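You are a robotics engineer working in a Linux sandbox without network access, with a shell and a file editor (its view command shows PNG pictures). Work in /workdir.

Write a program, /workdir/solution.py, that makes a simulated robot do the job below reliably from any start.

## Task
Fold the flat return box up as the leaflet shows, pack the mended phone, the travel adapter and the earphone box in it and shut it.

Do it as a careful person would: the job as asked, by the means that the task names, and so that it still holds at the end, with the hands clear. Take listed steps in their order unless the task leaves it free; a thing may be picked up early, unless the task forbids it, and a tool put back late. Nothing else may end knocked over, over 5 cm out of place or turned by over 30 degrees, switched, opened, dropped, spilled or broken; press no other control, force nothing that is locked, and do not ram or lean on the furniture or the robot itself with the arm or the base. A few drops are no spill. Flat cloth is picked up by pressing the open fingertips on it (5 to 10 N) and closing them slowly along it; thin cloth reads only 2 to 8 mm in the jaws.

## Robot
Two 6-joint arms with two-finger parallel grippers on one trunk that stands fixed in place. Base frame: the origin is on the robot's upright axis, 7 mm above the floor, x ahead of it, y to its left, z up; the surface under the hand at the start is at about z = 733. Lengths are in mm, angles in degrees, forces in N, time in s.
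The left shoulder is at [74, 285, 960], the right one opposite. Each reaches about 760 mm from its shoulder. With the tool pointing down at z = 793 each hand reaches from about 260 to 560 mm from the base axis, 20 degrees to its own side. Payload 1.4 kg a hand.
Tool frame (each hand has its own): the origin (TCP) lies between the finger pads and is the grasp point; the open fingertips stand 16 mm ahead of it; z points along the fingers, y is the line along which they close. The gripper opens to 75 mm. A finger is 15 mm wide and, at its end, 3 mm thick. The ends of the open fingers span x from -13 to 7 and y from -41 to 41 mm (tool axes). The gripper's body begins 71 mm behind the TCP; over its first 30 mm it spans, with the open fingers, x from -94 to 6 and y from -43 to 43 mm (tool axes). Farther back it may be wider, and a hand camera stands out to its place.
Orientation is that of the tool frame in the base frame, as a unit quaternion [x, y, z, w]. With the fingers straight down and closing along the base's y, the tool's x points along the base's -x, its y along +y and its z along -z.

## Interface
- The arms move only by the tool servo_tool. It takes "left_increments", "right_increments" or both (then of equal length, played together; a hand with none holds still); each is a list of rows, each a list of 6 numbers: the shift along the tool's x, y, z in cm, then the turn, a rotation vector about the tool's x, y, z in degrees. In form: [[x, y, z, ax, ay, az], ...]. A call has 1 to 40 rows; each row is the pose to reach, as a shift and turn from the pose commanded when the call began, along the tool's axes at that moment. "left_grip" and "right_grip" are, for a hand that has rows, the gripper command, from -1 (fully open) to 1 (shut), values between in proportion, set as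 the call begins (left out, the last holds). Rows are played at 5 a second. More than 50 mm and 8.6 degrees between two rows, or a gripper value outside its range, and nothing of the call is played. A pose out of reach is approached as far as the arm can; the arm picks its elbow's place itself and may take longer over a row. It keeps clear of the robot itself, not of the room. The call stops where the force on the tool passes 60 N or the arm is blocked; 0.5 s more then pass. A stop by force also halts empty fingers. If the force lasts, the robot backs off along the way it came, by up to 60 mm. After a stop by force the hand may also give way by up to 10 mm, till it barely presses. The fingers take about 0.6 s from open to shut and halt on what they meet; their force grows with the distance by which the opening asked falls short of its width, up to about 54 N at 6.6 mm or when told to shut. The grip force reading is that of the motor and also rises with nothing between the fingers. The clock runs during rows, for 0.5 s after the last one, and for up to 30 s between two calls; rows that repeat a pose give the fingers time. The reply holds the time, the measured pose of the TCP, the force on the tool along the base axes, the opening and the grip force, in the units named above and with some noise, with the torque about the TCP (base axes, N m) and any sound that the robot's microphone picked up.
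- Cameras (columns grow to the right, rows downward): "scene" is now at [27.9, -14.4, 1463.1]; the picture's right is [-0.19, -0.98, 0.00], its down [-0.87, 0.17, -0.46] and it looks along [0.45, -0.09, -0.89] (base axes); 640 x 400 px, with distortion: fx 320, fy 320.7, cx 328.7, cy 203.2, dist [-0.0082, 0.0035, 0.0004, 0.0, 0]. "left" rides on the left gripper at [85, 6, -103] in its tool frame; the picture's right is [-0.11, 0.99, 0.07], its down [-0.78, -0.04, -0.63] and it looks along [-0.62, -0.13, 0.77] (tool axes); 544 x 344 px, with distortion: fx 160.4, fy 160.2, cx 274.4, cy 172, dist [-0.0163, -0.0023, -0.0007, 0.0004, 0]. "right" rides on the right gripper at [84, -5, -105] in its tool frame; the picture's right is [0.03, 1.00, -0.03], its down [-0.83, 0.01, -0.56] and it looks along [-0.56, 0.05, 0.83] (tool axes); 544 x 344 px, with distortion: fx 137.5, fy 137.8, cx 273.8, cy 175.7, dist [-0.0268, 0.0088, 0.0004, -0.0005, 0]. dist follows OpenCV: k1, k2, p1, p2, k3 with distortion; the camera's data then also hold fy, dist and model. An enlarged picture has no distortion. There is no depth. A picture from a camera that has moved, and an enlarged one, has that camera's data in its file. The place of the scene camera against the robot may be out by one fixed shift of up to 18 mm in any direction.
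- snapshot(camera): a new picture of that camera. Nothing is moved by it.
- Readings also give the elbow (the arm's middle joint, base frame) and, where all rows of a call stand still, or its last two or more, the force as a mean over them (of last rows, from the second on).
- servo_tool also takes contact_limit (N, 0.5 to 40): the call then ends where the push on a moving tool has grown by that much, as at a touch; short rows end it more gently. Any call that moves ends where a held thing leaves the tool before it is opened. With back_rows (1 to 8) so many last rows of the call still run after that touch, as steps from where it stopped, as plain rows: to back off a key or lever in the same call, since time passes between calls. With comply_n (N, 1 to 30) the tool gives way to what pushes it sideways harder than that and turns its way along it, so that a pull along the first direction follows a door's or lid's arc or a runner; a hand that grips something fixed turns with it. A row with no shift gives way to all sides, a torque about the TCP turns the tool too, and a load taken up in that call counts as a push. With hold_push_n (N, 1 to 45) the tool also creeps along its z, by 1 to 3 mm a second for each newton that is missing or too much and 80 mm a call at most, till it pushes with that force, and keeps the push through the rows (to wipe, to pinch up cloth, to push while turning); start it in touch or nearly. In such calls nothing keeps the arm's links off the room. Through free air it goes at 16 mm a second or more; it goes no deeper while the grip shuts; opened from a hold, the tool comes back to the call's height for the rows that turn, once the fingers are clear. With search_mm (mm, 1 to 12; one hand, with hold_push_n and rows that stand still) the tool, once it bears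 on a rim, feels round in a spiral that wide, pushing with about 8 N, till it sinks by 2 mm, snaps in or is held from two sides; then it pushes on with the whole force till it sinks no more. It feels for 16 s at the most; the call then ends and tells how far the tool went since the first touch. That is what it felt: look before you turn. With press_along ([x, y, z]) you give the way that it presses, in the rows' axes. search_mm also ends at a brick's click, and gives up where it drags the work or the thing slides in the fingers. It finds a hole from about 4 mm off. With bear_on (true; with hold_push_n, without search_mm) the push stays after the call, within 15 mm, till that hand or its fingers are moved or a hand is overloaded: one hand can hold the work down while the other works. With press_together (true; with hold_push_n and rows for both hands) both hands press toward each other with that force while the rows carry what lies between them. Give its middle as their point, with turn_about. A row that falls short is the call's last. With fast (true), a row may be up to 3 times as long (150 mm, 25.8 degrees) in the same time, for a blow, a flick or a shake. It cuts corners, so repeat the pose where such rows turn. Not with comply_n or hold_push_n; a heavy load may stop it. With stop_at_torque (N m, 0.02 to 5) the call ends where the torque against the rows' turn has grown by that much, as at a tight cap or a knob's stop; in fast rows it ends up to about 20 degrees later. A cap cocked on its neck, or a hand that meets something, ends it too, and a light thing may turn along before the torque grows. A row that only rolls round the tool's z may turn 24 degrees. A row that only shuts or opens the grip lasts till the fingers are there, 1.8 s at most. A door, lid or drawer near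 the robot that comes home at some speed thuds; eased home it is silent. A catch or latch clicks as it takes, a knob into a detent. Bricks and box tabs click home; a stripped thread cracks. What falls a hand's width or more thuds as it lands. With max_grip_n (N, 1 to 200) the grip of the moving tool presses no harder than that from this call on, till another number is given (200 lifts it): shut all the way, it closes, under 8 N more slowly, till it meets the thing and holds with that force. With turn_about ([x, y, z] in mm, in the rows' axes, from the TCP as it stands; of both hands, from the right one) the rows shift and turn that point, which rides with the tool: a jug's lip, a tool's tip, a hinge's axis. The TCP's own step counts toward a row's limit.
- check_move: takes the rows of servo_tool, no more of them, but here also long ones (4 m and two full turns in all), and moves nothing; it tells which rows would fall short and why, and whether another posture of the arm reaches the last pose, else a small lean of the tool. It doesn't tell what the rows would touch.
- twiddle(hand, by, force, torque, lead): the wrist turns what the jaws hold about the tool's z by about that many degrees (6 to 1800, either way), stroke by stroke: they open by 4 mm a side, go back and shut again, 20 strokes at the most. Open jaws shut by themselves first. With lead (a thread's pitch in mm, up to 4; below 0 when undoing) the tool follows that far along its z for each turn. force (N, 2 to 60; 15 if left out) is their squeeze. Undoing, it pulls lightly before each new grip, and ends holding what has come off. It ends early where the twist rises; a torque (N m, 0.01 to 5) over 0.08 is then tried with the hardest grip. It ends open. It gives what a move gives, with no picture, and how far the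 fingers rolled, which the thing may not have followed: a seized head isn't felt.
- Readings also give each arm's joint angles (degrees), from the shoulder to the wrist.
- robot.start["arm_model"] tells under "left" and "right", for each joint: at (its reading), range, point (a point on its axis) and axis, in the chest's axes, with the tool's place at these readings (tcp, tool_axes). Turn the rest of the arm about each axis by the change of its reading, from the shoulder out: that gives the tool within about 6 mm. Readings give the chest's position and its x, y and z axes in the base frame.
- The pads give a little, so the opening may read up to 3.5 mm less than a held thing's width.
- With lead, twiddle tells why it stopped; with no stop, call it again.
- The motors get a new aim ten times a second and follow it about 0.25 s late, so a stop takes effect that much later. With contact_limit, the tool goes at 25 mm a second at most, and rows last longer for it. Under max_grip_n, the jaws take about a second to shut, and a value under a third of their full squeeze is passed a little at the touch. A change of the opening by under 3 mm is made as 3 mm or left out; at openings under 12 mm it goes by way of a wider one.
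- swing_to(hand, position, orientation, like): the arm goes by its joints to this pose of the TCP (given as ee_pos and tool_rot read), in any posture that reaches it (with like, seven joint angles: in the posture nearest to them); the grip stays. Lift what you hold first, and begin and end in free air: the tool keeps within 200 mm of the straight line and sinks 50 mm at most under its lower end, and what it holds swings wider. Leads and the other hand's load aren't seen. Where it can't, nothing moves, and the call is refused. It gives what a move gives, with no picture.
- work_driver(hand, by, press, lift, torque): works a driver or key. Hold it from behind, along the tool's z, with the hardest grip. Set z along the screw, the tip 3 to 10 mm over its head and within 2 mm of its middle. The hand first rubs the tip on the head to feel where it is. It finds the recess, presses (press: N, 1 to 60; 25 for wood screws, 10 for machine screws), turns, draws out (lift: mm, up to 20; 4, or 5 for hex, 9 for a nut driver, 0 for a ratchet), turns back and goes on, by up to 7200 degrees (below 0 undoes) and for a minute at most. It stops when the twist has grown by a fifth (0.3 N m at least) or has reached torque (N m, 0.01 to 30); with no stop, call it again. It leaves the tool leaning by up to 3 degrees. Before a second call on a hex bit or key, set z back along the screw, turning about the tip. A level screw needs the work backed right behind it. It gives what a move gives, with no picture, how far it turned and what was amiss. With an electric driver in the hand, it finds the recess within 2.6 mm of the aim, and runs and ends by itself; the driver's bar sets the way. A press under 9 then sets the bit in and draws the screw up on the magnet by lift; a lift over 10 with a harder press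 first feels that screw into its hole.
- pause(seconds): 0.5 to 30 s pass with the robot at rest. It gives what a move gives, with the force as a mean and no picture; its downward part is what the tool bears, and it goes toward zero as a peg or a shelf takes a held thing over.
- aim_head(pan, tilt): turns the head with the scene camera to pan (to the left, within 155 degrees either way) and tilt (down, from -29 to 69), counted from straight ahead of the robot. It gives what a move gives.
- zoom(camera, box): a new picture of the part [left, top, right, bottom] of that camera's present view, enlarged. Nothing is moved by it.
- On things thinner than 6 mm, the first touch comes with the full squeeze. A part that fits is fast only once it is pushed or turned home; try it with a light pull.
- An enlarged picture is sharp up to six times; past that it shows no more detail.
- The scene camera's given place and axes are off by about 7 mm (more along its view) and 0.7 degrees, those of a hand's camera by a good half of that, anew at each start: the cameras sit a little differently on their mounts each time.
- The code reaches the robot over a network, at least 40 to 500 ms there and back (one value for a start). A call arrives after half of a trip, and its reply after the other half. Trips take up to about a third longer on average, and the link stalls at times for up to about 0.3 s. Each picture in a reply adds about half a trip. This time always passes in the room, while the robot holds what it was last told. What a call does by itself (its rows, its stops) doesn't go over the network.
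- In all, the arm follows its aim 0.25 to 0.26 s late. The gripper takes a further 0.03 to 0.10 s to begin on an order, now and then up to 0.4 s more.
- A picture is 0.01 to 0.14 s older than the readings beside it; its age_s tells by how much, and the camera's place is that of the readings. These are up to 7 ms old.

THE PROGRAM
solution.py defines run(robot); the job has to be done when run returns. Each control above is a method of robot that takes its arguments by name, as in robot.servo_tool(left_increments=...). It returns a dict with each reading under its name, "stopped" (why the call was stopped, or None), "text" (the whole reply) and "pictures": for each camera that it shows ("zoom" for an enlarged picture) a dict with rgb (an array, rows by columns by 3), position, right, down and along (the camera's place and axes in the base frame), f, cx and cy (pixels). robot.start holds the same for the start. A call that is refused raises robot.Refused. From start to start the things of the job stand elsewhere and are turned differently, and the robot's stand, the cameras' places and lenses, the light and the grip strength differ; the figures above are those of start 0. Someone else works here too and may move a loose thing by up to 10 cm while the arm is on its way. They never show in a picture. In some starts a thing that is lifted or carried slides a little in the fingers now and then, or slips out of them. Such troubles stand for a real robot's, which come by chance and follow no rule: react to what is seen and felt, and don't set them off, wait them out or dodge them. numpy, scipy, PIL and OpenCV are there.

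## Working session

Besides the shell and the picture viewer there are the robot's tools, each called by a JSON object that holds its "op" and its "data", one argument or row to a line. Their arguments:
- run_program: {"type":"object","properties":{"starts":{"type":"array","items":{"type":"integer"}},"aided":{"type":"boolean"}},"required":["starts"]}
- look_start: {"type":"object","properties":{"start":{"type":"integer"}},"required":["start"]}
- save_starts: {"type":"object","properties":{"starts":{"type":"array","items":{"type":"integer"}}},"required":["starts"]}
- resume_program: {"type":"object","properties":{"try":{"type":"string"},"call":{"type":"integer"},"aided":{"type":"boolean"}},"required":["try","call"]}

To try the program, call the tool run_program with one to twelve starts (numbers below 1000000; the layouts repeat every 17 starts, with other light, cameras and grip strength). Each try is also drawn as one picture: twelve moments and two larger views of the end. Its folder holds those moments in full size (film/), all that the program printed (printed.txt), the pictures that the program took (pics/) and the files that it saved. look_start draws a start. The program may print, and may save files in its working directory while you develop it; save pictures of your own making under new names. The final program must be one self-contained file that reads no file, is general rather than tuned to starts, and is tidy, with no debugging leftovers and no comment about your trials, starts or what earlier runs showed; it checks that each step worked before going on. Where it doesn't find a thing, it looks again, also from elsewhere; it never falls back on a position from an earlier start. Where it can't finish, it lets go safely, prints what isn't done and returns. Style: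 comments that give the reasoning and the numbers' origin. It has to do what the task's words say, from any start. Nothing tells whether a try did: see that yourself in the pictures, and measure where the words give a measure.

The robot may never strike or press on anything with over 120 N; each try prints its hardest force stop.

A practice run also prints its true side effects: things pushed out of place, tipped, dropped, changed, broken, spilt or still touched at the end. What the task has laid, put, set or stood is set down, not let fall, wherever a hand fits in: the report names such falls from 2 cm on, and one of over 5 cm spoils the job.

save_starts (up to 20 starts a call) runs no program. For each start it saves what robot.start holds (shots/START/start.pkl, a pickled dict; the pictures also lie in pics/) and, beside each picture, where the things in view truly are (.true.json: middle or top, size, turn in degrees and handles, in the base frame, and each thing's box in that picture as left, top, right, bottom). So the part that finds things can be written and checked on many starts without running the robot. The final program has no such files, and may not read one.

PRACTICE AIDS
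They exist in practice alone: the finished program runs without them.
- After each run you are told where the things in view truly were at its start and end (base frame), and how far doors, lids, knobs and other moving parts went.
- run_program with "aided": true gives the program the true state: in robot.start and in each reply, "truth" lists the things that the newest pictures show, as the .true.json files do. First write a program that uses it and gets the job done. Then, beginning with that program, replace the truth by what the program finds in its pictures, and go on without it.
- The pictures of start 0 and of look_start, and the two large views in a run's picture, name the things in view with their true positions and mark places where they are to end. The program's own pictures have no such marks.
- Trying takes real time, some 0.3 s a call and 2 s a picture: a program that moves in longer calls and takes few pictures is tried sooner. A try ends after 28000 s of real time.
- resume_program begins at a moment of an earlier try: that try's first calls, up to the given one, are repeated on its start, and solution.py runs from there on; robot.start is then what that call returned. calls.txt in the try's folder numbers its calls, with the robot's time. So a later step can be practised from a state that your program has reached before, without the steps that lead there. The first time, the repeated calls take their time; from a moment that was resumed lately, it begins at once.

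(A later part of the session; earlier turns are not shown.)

```bash
cd /workdir && wc -l src/*.py && cat b.sh mk.sh su.sh st.sh && cat src/job.py
```

```text
  285 src/arm.py
   77 src/dev.py
  273 src/eyes.py
  614 src/job.py
  129 src/kin.py
   86 src/model.py
   35 src/table.py
  266 src/worker.py
 1765 total
#!/bin/bash
# b.sh settings [ck] : apply /tmp/e.py if present, then build; a failure leaves an empty program
cd /workdir; ( if [ -f /tmp/e.py ]; then PYTHONPATH=. python3 /tmp/e.py && mv /tmp/e.py /tmp/e_done.py; fi ) && ./mk.sh "$@" && echo built || echo "def run(robot): raise SystemError" > solution.py
#!/bin/bash
# mk.sh "python settings" [checkpoint]
cd /workdir
(cd src; cat kin.py model.py eyes.py table.py arm.py worker.py job.py dev.py; cd ..; echo "$1"; [ -n "$2" ] && cat $2) > /workdir/solution.py
python3 -m py_compile /workdir/solution.py
#!/bin/bash
# su.sh [run number] : trouble lines only
cd /workdir; n=${1:-$(ls runs|tail -1|cut -c1-3)}
for d in runs/${n}_*; do echo "== ${d#runs/}"; awk '/  # /{st=$3} /AGAIN|STOP|GAVE|DONE|EXC|ANCHOR/{print "["st"] "$0}' $d/notes.txt | cut -c1-150; done
#!/bin/bash
# st.sh RUN_start STEP [hide regex]: notes of one step
cd /workdir; awk -v s=$2 '/  # /{st=$3} st==s' runs/${1%_*}_start${1#*_}/notes.txt | grep -vE "^[0-9]+  (park *$|look 0.0[0-9] [-0-9,]* *$|${3:-zzz})" | cut -c1-150


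# ---------------------------------------------------------------- the job
# How far ahead the box stands (mm), and which of its points must be over the table. The hands work between the
# shoulder plate (x = 230) and the end of their reach (630), so the box comes nearer for the work on its lid.
FOR_SIDES, FOR_FRONT, FOR_LID, FOR_SHUTTING = (430, -40), (430, -205), (325, 30), (420, -100)
# Where the other hand pins the card meanwhile (x, y, heading, leans), clear of the working hand and the raised panels.
PIN_FOR_SIDES, PIN_FOR_FRONT, PIN_FOR_ROLL = (-22, 32, 180, -7, 20), (18, -5, 125, 5, 28), (25, 39, 125, 4, 22)
PIN_FOR_WINGS, PIN_FOR_FLAP = (180, 30, 125, -10, 28), (-10, 20, 95, 0, 30)
GRASP_HEIGHT = 8.0   # mm: the fingertips stay above the cables that lie beside the phone
RAISED = 15.0        # mm: a fingertip gets under an edge that stands so high


class Job(Worker):
    """The steps. Each returns whether a look confirmed it, and may be called again."""

    attempt = 0

    def square_up(self):
        """Lay the blank square to the robot, and calibrate the arms there."""
        self.find_blank()
        to = self.table.station(*FOR_SIDES, 0 if self.facing > 0 else 180)
        if not self.is_at(to, 15, 15, 7):
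            self.calibrate(SURVEY_POSES[:3])
            for down in (0, 0, 4, 0):
                if not self.is_at(to, 12, 12, 5):
                    self.shove(to, down)
            self.find_blank()
        self.calibrate(SURVEY_POSES)
        return self.is_at(to, 25, 25, 10)

    def side_up(self, arm):
        name = self.side_of(arm)
        rest = self.angles[name]
        self.hold(self.rig.other(arm), *PIN_FOR_SIDES)
        if self.rise(name) < RAISED:
            self.pry(arm, (-15, arm.sign * 140.6), (0, -arm.sign), arm.name + " side", 16, 5, (180, 0, 0))
        self.travel({arm: self.at(attitude(180, 0, 35, arm.sign), (0, arm.sign * 155, 5))}, height=60, grip=0)
        # Angle, part of the width, N toward the crease, N round it. The first two slide along the table. Past 140 degrees
        # the ears have to give way, which takes 15 N. A crease keeps 0.55 of a bend that lasts 2.5 s.
        steps = np.array([(2, 1.15, 0, -3), (3, 0.88, 3, -3), (25, 0.8, 2.5, 3.5), (45, 0.75, 1, 5), (70, 0.68, 0, 5),
                          (95, 0.65, 0, 5), (115, 0.68, 0.5, 6), (135, 0.72, 1, 7), (155, 0.72, 1.5, 22)])
        if rest > 20:
            steps[:, 2:] *= np.clip((steps[:, :1] - rest) / 40, 0, 1)
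        self.fold_up(arm, steps, 2.5 if rest < 70 else 0.5)
        ears = {name.replace("side", end + " ear"): (-60, -35, 10) for end in ("front", "back")}
        return self.look(arm, {name: (0, 90, 110), **ears})[name] > 83 - self.attempt

    def ear_in(self, arm, end):
        side, name = arm.name + " side", f"{arm.name} {end} ear"
        self.bring(*FOR_SIDES)
        self.hold(self.rig.other(arm), *PIN_FOR_SIDES)
        through = self.fold_ear(arm, end)
        if end == "back":
            self.right_side(arm)
        seen = self.look(arm, {side: (55, self.angles[side], 105), name: (-50, 82 if through else 20, 105)})
        return through and seen[name] > 70 - 3 * self.attempt

    def front_up(self):
        arm, holder = self.rig.arms
        walls = {name: (50, self.angles[name], 95) for name in FOLDS if "side" in name or "front ear" in name}
        self.bring(*FOR_FRONT)
        if self.rise("inner") < RAISED:
            self.hold(holder, *PIN_FOR_FRONT)
            self.pry(arm, (-176, 54), (1, 0), "front", 11, 3, (86, 0, 20), bites=2)
            self.look(arm, {"front": (0, 15, 50), "top": (0, 15, 50)})
            if self.rise("inner") < RAISED:
                return False
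        self.hold(holder, *PIN_FOR_ROLL)
        try:
            self.roll_front(arm)
            self.click_home(arm, holder)
        finally:          # unlatched, the wall springs open and would wedge itself in the jaws
            self.rig.move({arm: arm.stay()}, push={arm: NO_PUSH}, grip={arm: 70}, dwell=4, max_grip_n=200)
        self.let_up(arm, (0, 0, 115 - self.tip(arm)[2]))
        self.say("off", arm)  # DEV
        self.park(arm, holder)
        self.look(None, {**walls, "front": (0, 90, 95), "top": (0, 81, 95), "inner": (0, 98, 100)})
        # Tabs that only stand on the floor look the same as those in their slots, but they haven't clicked.
        return self.angles["front"] > 78 and self.rise("inner") < 60 and "click" in self.rig.heard

    def back_up(self):
        arm, holder = self.rig.arms
        self.bring(*FOR_LID)
        self.hold(holder, *PIN_FOR_WINGS)
        self.fold_back(arm)
        return self.look(arm, {"rock": (0, 44, 70)})["rock"] > 33

    def wing_in(self, arm):
        name = arm.name + " wing"
        self.get_under_wing(arm)
        # Angle, part of the width, N toward the crease, N round it.
        steps = [(12, 0.84, 7, 3), (28, 0.8, 6, 5), (45, 0.75, 3, 5), (70, 0.68, 1, 5), (95, 0.65, 0, 5), (125, 0.7, 1, 6), (152, 0.72, 1.5, 6)]
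        self.fold_up(arm, steps, 0.8, 198, 87.2, 41, -12)
        rock = self.angles["rock"]
        return self.look(arm, {name: (0, 88, 105), "rock": (rock - 8, rock, rock + 4)})[name] > 72

    def flap_in(self):
        arm, holder = self.rig.arms
        self.bring(*FOR_LID)
        self.hold(holder, *PIN_FOR_FLAP)
        if self.attempt:
            self.look_at_lid((0, 30, 75))
        self.fold_flap(arm)
        return self.look_at_lid((0, 57, 75))["flap"] > 42

    def look_at_lid(self, flap):
        """The left hand's camera sees the open lid in profile. flap is (least, expected, most)."""
        arm, lid = self.rig.left, self.angles["lid"]
        self.travel({arm: self.at(attitude(90, -14, 25), (150, 170, 130))}, height=max(130, self.tip(arm)[2]), grip=0)
        return self.look(arm, {"rock": (0, 0, 60), "back": (0, 43, 95), "lid": (-15, lid if lid > 12 else 0, 100), "flap": flap})

    def stand_tray(self):
        arm, other = self.rig.arms
        self.release()
        self.park(other)
        self.right_tray(arm)
        self.angles.update(back=self.angles["back"] + self.angles["rock"], rock=0.0)
        self.let_up(arm, (0, 0, 70))
        angles = self.look_at_lid((-1, 0, 1))
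        return angles["rock"] < 8 and angles["back"] > 25

    def pry(self, arm, edge, inward, crease, push, lift, turn, bites=1):
        """Raise a flat panel: a fingertip presses against its cut edge and takes it up by friction.

        The finger's flank overhangs by 15 degrees, so the hand leans back as soon as the edge is off the table. Where it
        can't, a first short bite leaves the edge some millimetres up, so that in the second it cannot roll off the tip.
        """
        rig, holder, push = self.rig, self.rig.other(arm), push + min(self.attempt, 2)
        edge, inward = np.array([*edge, 0.0]), np.array([*inward, 0.0])
        axes = rot(np.cross(inward, EZ), 2.5) @ attitude(*turn, arm.sign)
        corner = TIP + (0, 9.5 * np.sign(axes[:, 1] @ inward), 0)
        pin, brace = holder.push, -HOLD * EZ - self.along(0.6 * push * inward)
        self.travel({arm: self.at(axes, edge - 9 * inward + 25 * EZ)}, height=65, grip=0)
        for bite in range(1, bites + 1):
            rig.move({arm: self.at(axes, edge - 9 * inward - 2 * EZ)}, speed=40, dwell=1)
            rig.move({arm: shifted(arm.stay(), self.along(2 * inward - EZ)), holder: holder.goal},
                     push={arm: self.along(4 * inward - 8 * EZ), holder: brace})
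            # The fingertips may stick on the table; opening them brings one to the edge all the same.
            rig.move({arm: arm.goal}, grip={arm: 14}, dwell=4)
            self.say("open", arm)  # DEV
            rig.move({arm: shifted(arm.stay(), self.along(inward))}, push={arm: self.along(push * inward - 7 * EZ)}, dwell=1)
            self.say("bear", arm)  # DEV
            start, (_, point, axis, _) = self.tip(arm) + axes @ (corner - TIP), PANELS[crease]
            for angles in ((0.5, 2, 3.5 if bites > 1 else 6), range(9, 50, 5))[:1 + (bite == bites)]:
                path, forces = [], []
                for angle in angles:
                    fold = turn_about(axis, (*point, 0), angle)
                    lean = rot(np.cross(inward, EZ), min(2 * angle, 12) * (bites == 1))
                    path.append(self.at(lean @ axes, start + apply(fold, edge) - edge, corner))
                    # The push turns less than the path: it would hold down a short panel that lags behind.
                    fade = np.interp(angle, (6, 20, 55), (1, 1, 0.7) if bite == 1 else (1, 0.6, 0.4))
                    force = fade * push * inward + lift * min(1.0, 0.1 + angle / 22) * EZ
                    forces.append(self.along(rot(axis, angle * (0.5 if bites == 1 else 1)) @ force))
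                if FINE:  # DEV
                    for p, f in zip(path[:-1], forces): rig.move({arm: p}, push={arm: f}, speed=40); self.say("fine", arm)  # DEV
                    path, forces = path[-1:], forces[-1:]  # DEV
                rig.move({arm: path}, push={arm: forces}, speed=40)
                self.say("lift", arm)  # DEV
                if angle > 9 or (self.tip(arm) - start) @ inward > 12:          # done, or slipped off
                    # Back along the arc, since the panel follows the finger.
                    self.let_up(arm, -22 * inward + 12 * EZ)
                    rig.move({holder: holder.goal}, push={holder: pin})
                    self.say("let go", arm)  # DEV
                    return
            rig.move({arm: arm.stay()}, push={arm: NO_PUSH})
            rig.move({arm: shifted(arm.goal, self.along(-4 * inward))}, grip={arm: 0}, dwell=3)
            self.say("bitten", arm)  # DEV

    def fold_ear(self, arm, end):
        s, e = arm.sign, -1 if end == "front" else 1
        side, name = arm.name + " side", f"{arm.name} {end} ear"
        path, forces = [], []
        for angle in (-45, -10, 22, 45, 68, 90) + ((116, 141) if end == "front" else (105, 117)):
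            part = np.clip(angle / 90, 0, 1)
            axes = attitude(50, 0, 22 - 12 * part, s) if e < 0 else attitude(180 - 45 * part, -20, 25 - 10 * part, s)
            panel = panel_poses({side: min(self.angles[side], 92) - 3 * part, name: angle})[name]
            # A low push tips the side in least: the ear's corner would else dip into the seams that it passes over.
            path.append(self.at(axes, apply(panel, (e * 106, s * np.interp(angle, (45, 90), (107, 120)), np.interp(angle, (-45, 30), (-34, -5))))))
            forces.append(self.along(panel[:3, 2] * 2.0 * (angle > 0)))
        self.travel({arm: path[0]}, height=80)
        self.rig.move({arm: path[1:]}, push={arm: forces[1:]}, speed=70, dwell=1)
        self.say("ear", arm)  # DEV
        self.rig.take(self.rig.robot.pause(seconds=5))
        lack = np.linalg.norm(apply(arm.now, TIP) - apply(arm.goal, TIP))
        self.rig.move({arm: path[-3:1:-1]}, push={arm: NO_PUSH}, speed=90)
        self.say("ear free %.0f" % lack, arm)  # DEV
        return lack < 22

    def right_side(self, arm):
        """The ears have pulled the side outward, which lifts their ends above the front wall: push it upright again."""
        path = [self.at(attitude(180, 0, 30, arm.sign), (0, arm.sign * y, 27)) for y in (135, 93, 135)]
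        self.travel({arm: path[0]}, height=75)
        self.rig.move({arm: path[1]}, push={arm: self.along((0, -4 * arm.sign, 0))}, speed=50, dwell=10)
        self.say("upright", arm)  # DEV
        self.rig.move({arm: path[2]}, push={arm: NO_PUSH}, speed=40)

    def roll_front(self, arm):
        """Raise the front wall, and push its top and inner wall over and down until the jaws stand astride it."""
        rig = self.rig
        if self.angles["inner"] < 25:
            self.travel({arm: self.on_front(arm, -190, 6, 0, -5)}, height=self.rise("inner") + 25, grip=0)
            path = [(-172, 4, 0, -10), (-155, 28, 0, -16), (-128, 52, 0, -20), (-100, 70, 0, -20)]
            over = [(-85, 82, 30, -20, 2, 0), (-68, 86, 64, -20, 3, 0), (-50, 86, 64, -18, 3, 1), (-36, 76, 64, -16, 3, 4), (-29, 62, 64, -14, 3, 6)]
        else:          # folded before and sprung half way back: the outer finger raises it
            self.travel({arm: self.on_front(arm, -44, 45, 72, -14)}, height=110, grip=72)
            path = [(-30, 52, 72, -16), (-12, 64, 72, -24)]
            over = [(-32, 60, 48, -26, 5, 0)]
        rig.move({arm: [self.on_front(arm, *p) for p in path]}, push={arm: self.along((3, 0, 0))}, speed=60)
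        self.say("front up", arm)  # DEV
        self.angles.update(front=52, top=56, inner=50)          # where it springs back to
        # At the end the hand leans inward and stops bearing down: the tabs have to ride up 2 mm over the floor.
        for *place, inward, down in over + [(-29, 47, 58, -10, 3, 9), (-34, 35, 45, -3, 3, 9), (-43, 26, 32, 5, 3, 7), (-55, 23, 19, 7, 3, 2)]:
            rig.move({arm: self.on_front(arm, *place)}, push={arm: self.along((inward, 0, -down))}, grip={arm: place[2]}, speed=45)
            self.say("roll", arm)  # DEV

    def fold_flap(self, arm):
        """Draw the lid up with the far finger, take the flap in the jaws and tip it toward the tray while the lid goes down."""
        rig, s = self.rig, arm.sign

        def flap(slope, fold):
            return self.box @ panel_poses({"back": slope, "flap": fold})["flap"]

        def hook(slope, away=0.0):
            end = apply(inv(self.box) @ flap(slope, self.angles["flap"]), (293.5, s * 25, 0))
            return self.at(attitude(90, -8, 25, s), end + away * EX, (0, s * 32, -4))
        slope = self.angles["back"] + 0.75 * self.angles["lid"]
        self.travel({arm: hook(slope, 14)}, height=self.rise("flap") + 35, grip=64)
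        self.say("behind flap", arm)  # DEV
< truncated lines 255-380 >
...e lid, so that nothing has to slide.
        path, push = [self.astride(arm, 87, 69 + turn, 50, -4 - turn, 47) for turn in (4, 8, 13)], arm.push
        for more in (1, 3, 6):
            rig.move({arm: path}, push={arm: push - more * EZ}, speed=35, dwell=1)
            self.say("in " + I(apply(inv(self.box) @ arm.goal, TIP)), arm)  # DEV
            path = path[-1:]
            x, _, z = self.tip(arm) - apply(inv(self.box) @ arm.goal, TIP)
            if x > -12 and z < 5:          # else the flap is outside the wall, or stands on it
                return
        raise Failed("the flap has not gone in")

    def packed(self, item):
        """Whether the item lies in the tray, clear of the lid's wings and flap; also its pose, if it is in there."""
        inner = np.abs(apply(inv(self.box), PLAN)[..., :2]) < (HALF_X, HALF_Y)
        match, place = self.zoom(self.box[:3, 3], 130).find_item(item, self.box[2, 3] + CARD, inner.all(-1))
        self.spotted("in box", item, match, place)  # DEV
        if match < 1.3:
            return False, None
        x, y, _ = apply(inv(self.box) @ place, [(a * item.size[0] / 2, b * item.size[1] / 2, 0) for a in (-1, 1) for b in (-1, 1)]).T
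        return -55 < x.min() and x.max() < 74 and np.abs(y).max() < 85, place

    def find(self, item):
        """Search the table for an item: in three enlarged pictures, and then from above with each hand."""
        z, where = self.box[2, 3], (self.table.top > 0) & (np.linalg.norm(PLAN[..., :2] - self.box[:2, 3], axis=-1) > 90)
        enough = item.match - 0.05 * self.attempt
        sights = [self.zoom((500, y, z), 290) for y in (260, 0, -260)]
        match, place = max((s.find_item(item, z, where) for s in sights), key=lambda m: m[0])
        self.spotted("scene", item, match, place)  # DEV
        for arm in self.rig.arms:
            if match < enough:
                self.travel({arm: tip_at(attitude(180, -10, 0, arm.sign), (450, arm.sign * 230, z + 150))})
                match, place = self.hand_sight(arm).find_item(item, z, where)
                self.park(arm)
        if match < enough:
            raise Failed(f"the {item.name} is not to be seen")
        return place

    def choose_grasp(self, item, place):
        """The arm, the pose of its fingers across the item's width, and how far the hand leans toward its camera.

        About 15 degrees of that lean will keep the fingers' backs off the tray's side; more, or a roll, extends the reach.
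        """
        def has_room(grasp):
            parts = apply(grasp, [(90, 0, -122), (-95, 40, -60), (-95, -40, -60), (0, 45, -60), (0, -45, -60)])
            x, y, z = apply(inv(self.box), parts).T
            on_box = (np.abs(y) < 105) & (np.abs(x - 75) < 165) & (z < np.interp(x, (70, 190), (65, 180)))
            return not on_box.any() and self.table.between_ends(parts)

        arms = sorted(self.rig.arms, key=lambda arm: -arm.sign * place[1, 3])
        leans = sorted(product(range(-20, 40, 7), range(-30, 31, 6)), key=lambda a: abs(a[0] - 16) + 2 * abs(a[1]))
        for arm, (pitch, roll) in product(arms, leans):
            for turned in sorted((place, place @ flat_pose(0, 0, 0, 180)), key=lambda t: t[0, 0] - arm.sign * t[1, 0]):
                grasp = turned @ tip_at(rot(EX, roll) @ attitude(0, pitch), (-4, 0, GRASP_HEIGHT))
                q = arm.solve(grasp)
                if q is not None and q[2] > 42 and all(self.can_reach(arm, shifted(grasp, h * EZ)) for h in (0, 70)) and has_room(grasp):
                    return arm, grasp, pitch
        raise Failed(f"the {item.name} is out of reach")

    def pick(self, item, place):
        """Hover, look whether the item is still there, and take it."""
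        for _ in range(4):
            arm, grasp, pitch = self.choose_grasp(item, place)
            self.travel({arm: shifted(grasp, 70 * EZ)}, height=0, grip=item.size[1] + 18)
            near = np.linalg.norm(PLAN[..., :2] - place[:2, 3], axis=-1) < 130
            match, seen = self.hand_sight(arm).find_item(item, place[2, 3], near)
            self.spotted("hand", item, match, seen)  # DEV
            if match < 1.15:
                raise Failed(f"the {item.name} is no longer where it was seen")
            moved, place = gap(place, seen)[0], seen
            if moved < 15:
                break
        arm, grasp, pitch = self.choose_grasp(item, place)
        self.rig.move({arm: shifted(grasp, 22 * EZ)}, speed=60, dwell=1)
        self.rig.settle(arm, 2.5)
        self.rig.move({arm: grasp}, speed=35, dwell=1)
        self.rig.settle(arm)
        self.say("at item", arm)  # DEV
        self.rig.move({arm: arm.goal}, grip={arm: 0}, dwell=6, max_grip_n=item.squeeze)
        self.say("grip", arm)  # DEV
        return arm, pitch, place

    def pack(self, item, slot):
        self.bring(*FOR_SHUTTING)
        self.release()
        self.park(*self.rig.arms)
        self.look()
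        done, place = self.packed(item) if self.attempt else (False, None)
        if done:
            return True
        arm, pitch, place = self.pick(item, self.find(item) if place is None else place)
        # How far from the item's middle, pins included, the fingers have taken it, counted toward the camera.
        grasp = inv(place) @ arm.now
        along = (apply(grasp, TIP)[0] - item.pins / 2) * np.sign(grasp[0, 0])
        target = self.box @ flat_pose(*slot, CARD, arm.sign * 90) @ tip_at(attitude(0, np.clip(pitch, 12, 22)), (along, 0, GRASP_HEIGHT))
        self.rig.carrying = True
        try:
            for stage in (shifted(arm.goal, 20 * EZ), shifted(target, 65 * EZ)):
                if abs(arm.width - item.size[1]) > 9:
                    raise Failed(f"the {item.name} is not in the fingers")
                self.travel({arm: stage}, height=apply(stage, TIP)[2] - self.box[2, 3])
                self.say("carry", arm)  # DEV
            self.rig.settle(arm)
            self.rig.move({arm: shifted(target, 10 * EZ)}, speed=50, dwell=1)
            self.rig.settle(arm, 2.5)
            self.say("low", arm)  # DEV
        finally:
            self.put_down(arm)
        self.park(arm)
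        return self.packed(item)[0]

    def put_down(self, arm):
        """Lower what the hand holds until something bears it, open a little and draw the fingers out."""
        self.rig.carrying = False
        self.rig.take(self.robot.pause(seconds=0.5))
        if arm.width > 10:
            self.rig.move({arm: shifted(arm.goal, (GRASP_HEIGHT - 3 - self.tip(arm)[2]) * EZ)}, speed=35, dwell=1)
        self.say("down", arm)  # DEV
        self.rig.move({arm: arm.stay()}, grip={arm: arm.width + 7}, dwell=4, max_grip_n=200)
        self.let_up(arm, (0, 0, 80 - self.tip(arm)[2]))
        self.say("out", arm)  # DEV

    def steps(self):
        """In the leaflet's order."""
        left, right = self.rig.arms
        ears = [(f"folding the {arm.name} {end} ear in", self.ear_in, arm, end) for arm in (right, left) for end in ("front", "back")]
        return [("laying the flat box square", self.square_up),
                ("folding the left side up", self.side_up, left),
                ("folding the right side up", self.side_up, right),
                *ears,
                ("rolling the front wall over", self.front_up),
                ("folding the back wall up", self.back_up),
                ("folding the left wing in", self.wing_in, left),
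                ("folding the right wing in", self.wing_in, right),
                ("standing the box on its floor", self.stand_tray),
                ("folding the flap in", self.flap_in),
                ("packing the phone", self.pack, PHONE, (38, 8)),
                ("packing the travel adapter", self.pack, ADAPTER, (-19, 36)),
                ("packing the earphone box", self.pack, EARPHONES, (-19, -42)),
                ("shutting the lid", self.shut)]

    def persist(self, step, *details):
        """Try a step until a look confirms it. Returns what went wrong last, or None."""
        for self.attempt in range(6):
            try:
                if step(*details):
                    return None
                trouble = "it did not hold"
            except (Failed, self.robot.Refused) as error:
                trouble = str(error)
                self.trouble()  # DEV
                with suppress(Failed, self.robot.Refused):
                    self.back_off()
            self.robot.note("AGAIN", step.__name__, trouble)  # DEV
            if self.attempt + 1 >= TRIES: break  # DEV
        return trouble

    def shove(self, to, down):
        """Move the blank between two fingertips at its side edges: from above, they may grip it less than the table does.

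        They bear on the table with down (N): sticky ones follow best without, slippery ones may need it to keep the edges.
        """
        rig, arms = self.rig, self.rig.arms

        def beside(arm, x, y=155, z=0):
            return self.at(attitude(180, 0, 3, arm.sign), (x, arm.sign * y, z))

        def merit(x):
            return min(min(30, self.table.room(beside(arm, x)[:3, 3])) * self.can_reach(arm, beside(arm, x)) for arm in arms) - abs(x) / 20
        x, before = max(range(-80, 81, 20), key=merit), self.box
        self.travel({arm: beside(arm, x, z=40) for arm in arms}, height=40)
        self.look()
        if self.is_at(before, 8, 8, 4):
            rig.move({arm: beside(arm, x, z=-6) for arm in arms}, speed=45, dwell=1)
            squeeze = {arm: self.along((0, -9.0 * arm.sign, 0)) for arm in arms}
            rig.move({arm: [arm.stay(), beside(arm, x, 143, self.tip(arm)[2])] for arm in arms},
                     push={arm: [-5 * EZ, squeeze[arm] - 3.5 * EZ] for arm in arms}, speed=25, dwell=1)
            self.say("squeeze", arms[0]); self.say("squeeze", arms[1])  # DEV
            motion = [blend(self.box, to, s) @ inv(self.box) for s in np.linspace(0.1, 1, 10)]
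            rig.move({arm: [m @ arm.goal for m in motion] for arm in arms},
                     push={arm: [m[:3, :3] @ squeeze[arm] - down * EZ for m in motion] for arm in arms}, speed=45, dwell=1)
            self.box = to
            rig.insist(arms, dict.fromkeys(arms, NO_PUSH), (1, 1, 0))
            self.say("shoved", arms[0]); self.say("shoved", arms[1])  # DEV
            rig.move({arm: [shifted(arm.stay(), self.along((0, y * arm.sign, z))) for y, z in ((0, 0), (8, 8), (12, 45))] for arm in arms},
                     push=dict.fromkeys(arms, NO_PUSH), speed=60)
            self.look()

    def fold_up(self, arm, steps, seconds, x=0.0, crease=HALF_Y, width=WALL, pitch=0):
        """With the fingertips behind a side or wing, press it far over for a while, since it springs half way back."""
        s = arm.sign

        def place(angle, radius=0.65):
            axes = attitude(180, pitch, np.clip(65 - 0.3 * angle, 20, 35), s)
            return self.at(axes, self.on_side(arm, angle, radius * width, 3, x, crease))
        forces = [self.along(rot(EX, s * a) @ (0, -s * inward, turning)) for a, _, inward, turning in steps]
        self.rig.move({arm: [place(a, r) for a, r, _, _ in steps]}, push={arm: forces}, speed=45)
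        self.say("up", arm)  # DEV
        self.rig.take(self.robot.pause(seconds=seconds))
        self.say("folded", arm)  # DEV
        if self.tip(arm)[2] < 5:
            raise Failed("the finger has slipped off the card")
        self.rig.move({arm: [place(120), place(85), place(50, 0.8), place(35, 1.35)]}, push={arm: NO_PUSH}, speed=70)
        self.say("free", arm)  # DEV

    def get_under_wing(self, arm):
        """One hand tips the tray back by 9 degrees, so that the lid hovers. Then it pins the lid, with the wing on the other's finger."""
        rig, s, holder, rock = self.rig, arm.sign, self.rig.other(arm), self.angles["rock"]

        def hook(angle, away=0.0):
            rim = apply(panel_poses({"rock": angle})["floor"], (-63, -s * 30, 51))
            return self.at(attitude(95, 0, 28, -s), rim + (9 + away, 0, -18))

        def finger(y, z):
            return self.at(attitude(180, -12, 38, s), (198, s * y, z))
        self.release()
        self.travel({holder: hook(rock, 20), arm: finger(145, 8)}, height=110, grip=0)
        rig.move({holder: [hook(rock), hook(rock - 9)]}, speed=30, dwell=1)
        self.say("tipped", holder)  # DEV
        rig.move({arm: [finger(136, 4), finger(122, 4)]}, speed=30, dwell=1)
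        rig.settle(arm, 2.5)
        self.say("under", arm)  # DEV
        rig.move({holder: hook(rock, 15)}, speed=30)
        self.travel({holder: self.at(attitude(*PIN_FOR_WINGS[2:], -s), (PIN_FOR_WINGS[0], -s * PIN_FOR_WINGS[1], 45))})
        self.say("rests", arm)  # DEV
        self.pin(holder, *PIN_FOR_WINGS, against=8)
        self.say("pinned", arm)  # DEV

    def astride(self, arm, back, lid, reach, lean, width=72.0):
        """The pose with the open jaws over the flap's crease and the far fingertip so far past it, outside the lid."""
        s = arm.sign
        crease = apply(panel_poses({"back": back, "lid": lid})["lid"], (253.5, s * 14, CARD / 2))
        touch = crease + rot(-EY, max(back + lid, 90 - lean)) @ (-reach, 0, -CARD / 2)
        return self.at(rot(EY, lean) @ attitude(90, 0, np.interp(back + lid, (100, 135), (31, 41)), s), touch, (6, s * width / 2, 16))

    def on_front(self, arm, x, z, width, lean):
        """The pose with the jaws across the front wall, and the fingertip on the box's inner side at x, z."""
        return self.at(rot(EY, lean) @ attitude(90, 0, 25, arm.sign), (x, arm.sign * 55, z), (0, arm.sign * width / 2, 16))

    def click_home(self, arm, presser):
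        """The jaws squeeze the double wall, which brings the tabs over their slots, and the other hand presses on its top."""
        rig, axes = self.rig, attitude(180, 0, 22, presser.sign)
        for turn in range(3):
            rig.move({arm: self.on_front(arm, -64, 23, 5, 7)}, push={arm: self.along((2, 0, 0))}, grip={arm: 0}, dwell=5, max_grip_n=30 + 10 * turn)
            self.say("squeeze", arm)  # DEV
            rig.move({arm: self.on_front(arm, -63.5, 22, 9, 1)}, push={arm: -3 * EZ}, grip={arm: 0}, dwell=1, max_grip_n=18)
            self.say("held", arm)  # DEV
            if not turn:
                self.release()
                self.travel({presser: self.at(axes, (-64, presser.sign * 50, 68))}, height=80)
            rig.move({presser: self.at(axes, (-64, presser.sign * 50, 52))}, speed=35)
            for force in (12, 26, 42):
                rig.move({presser: presser.goal}, push={presser: -force * EZ}, dwell=1)
                self.say("press", presser)  # DEV
            # Sticky pads hold the inner wall up; by now the slots keep the tabs.
            rig.move({arm: arm.stay()}, push={arm: NO_PUSH}, grip={arm: 19}, dwell=4, max_grip_n=200)
            self.say("loose", arm)  # DEV
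            self.let_up(presser, (0, 0, 25))
            self.say("pressed", presser)  # DEV
            if "click" in rig.heard:
                return
```

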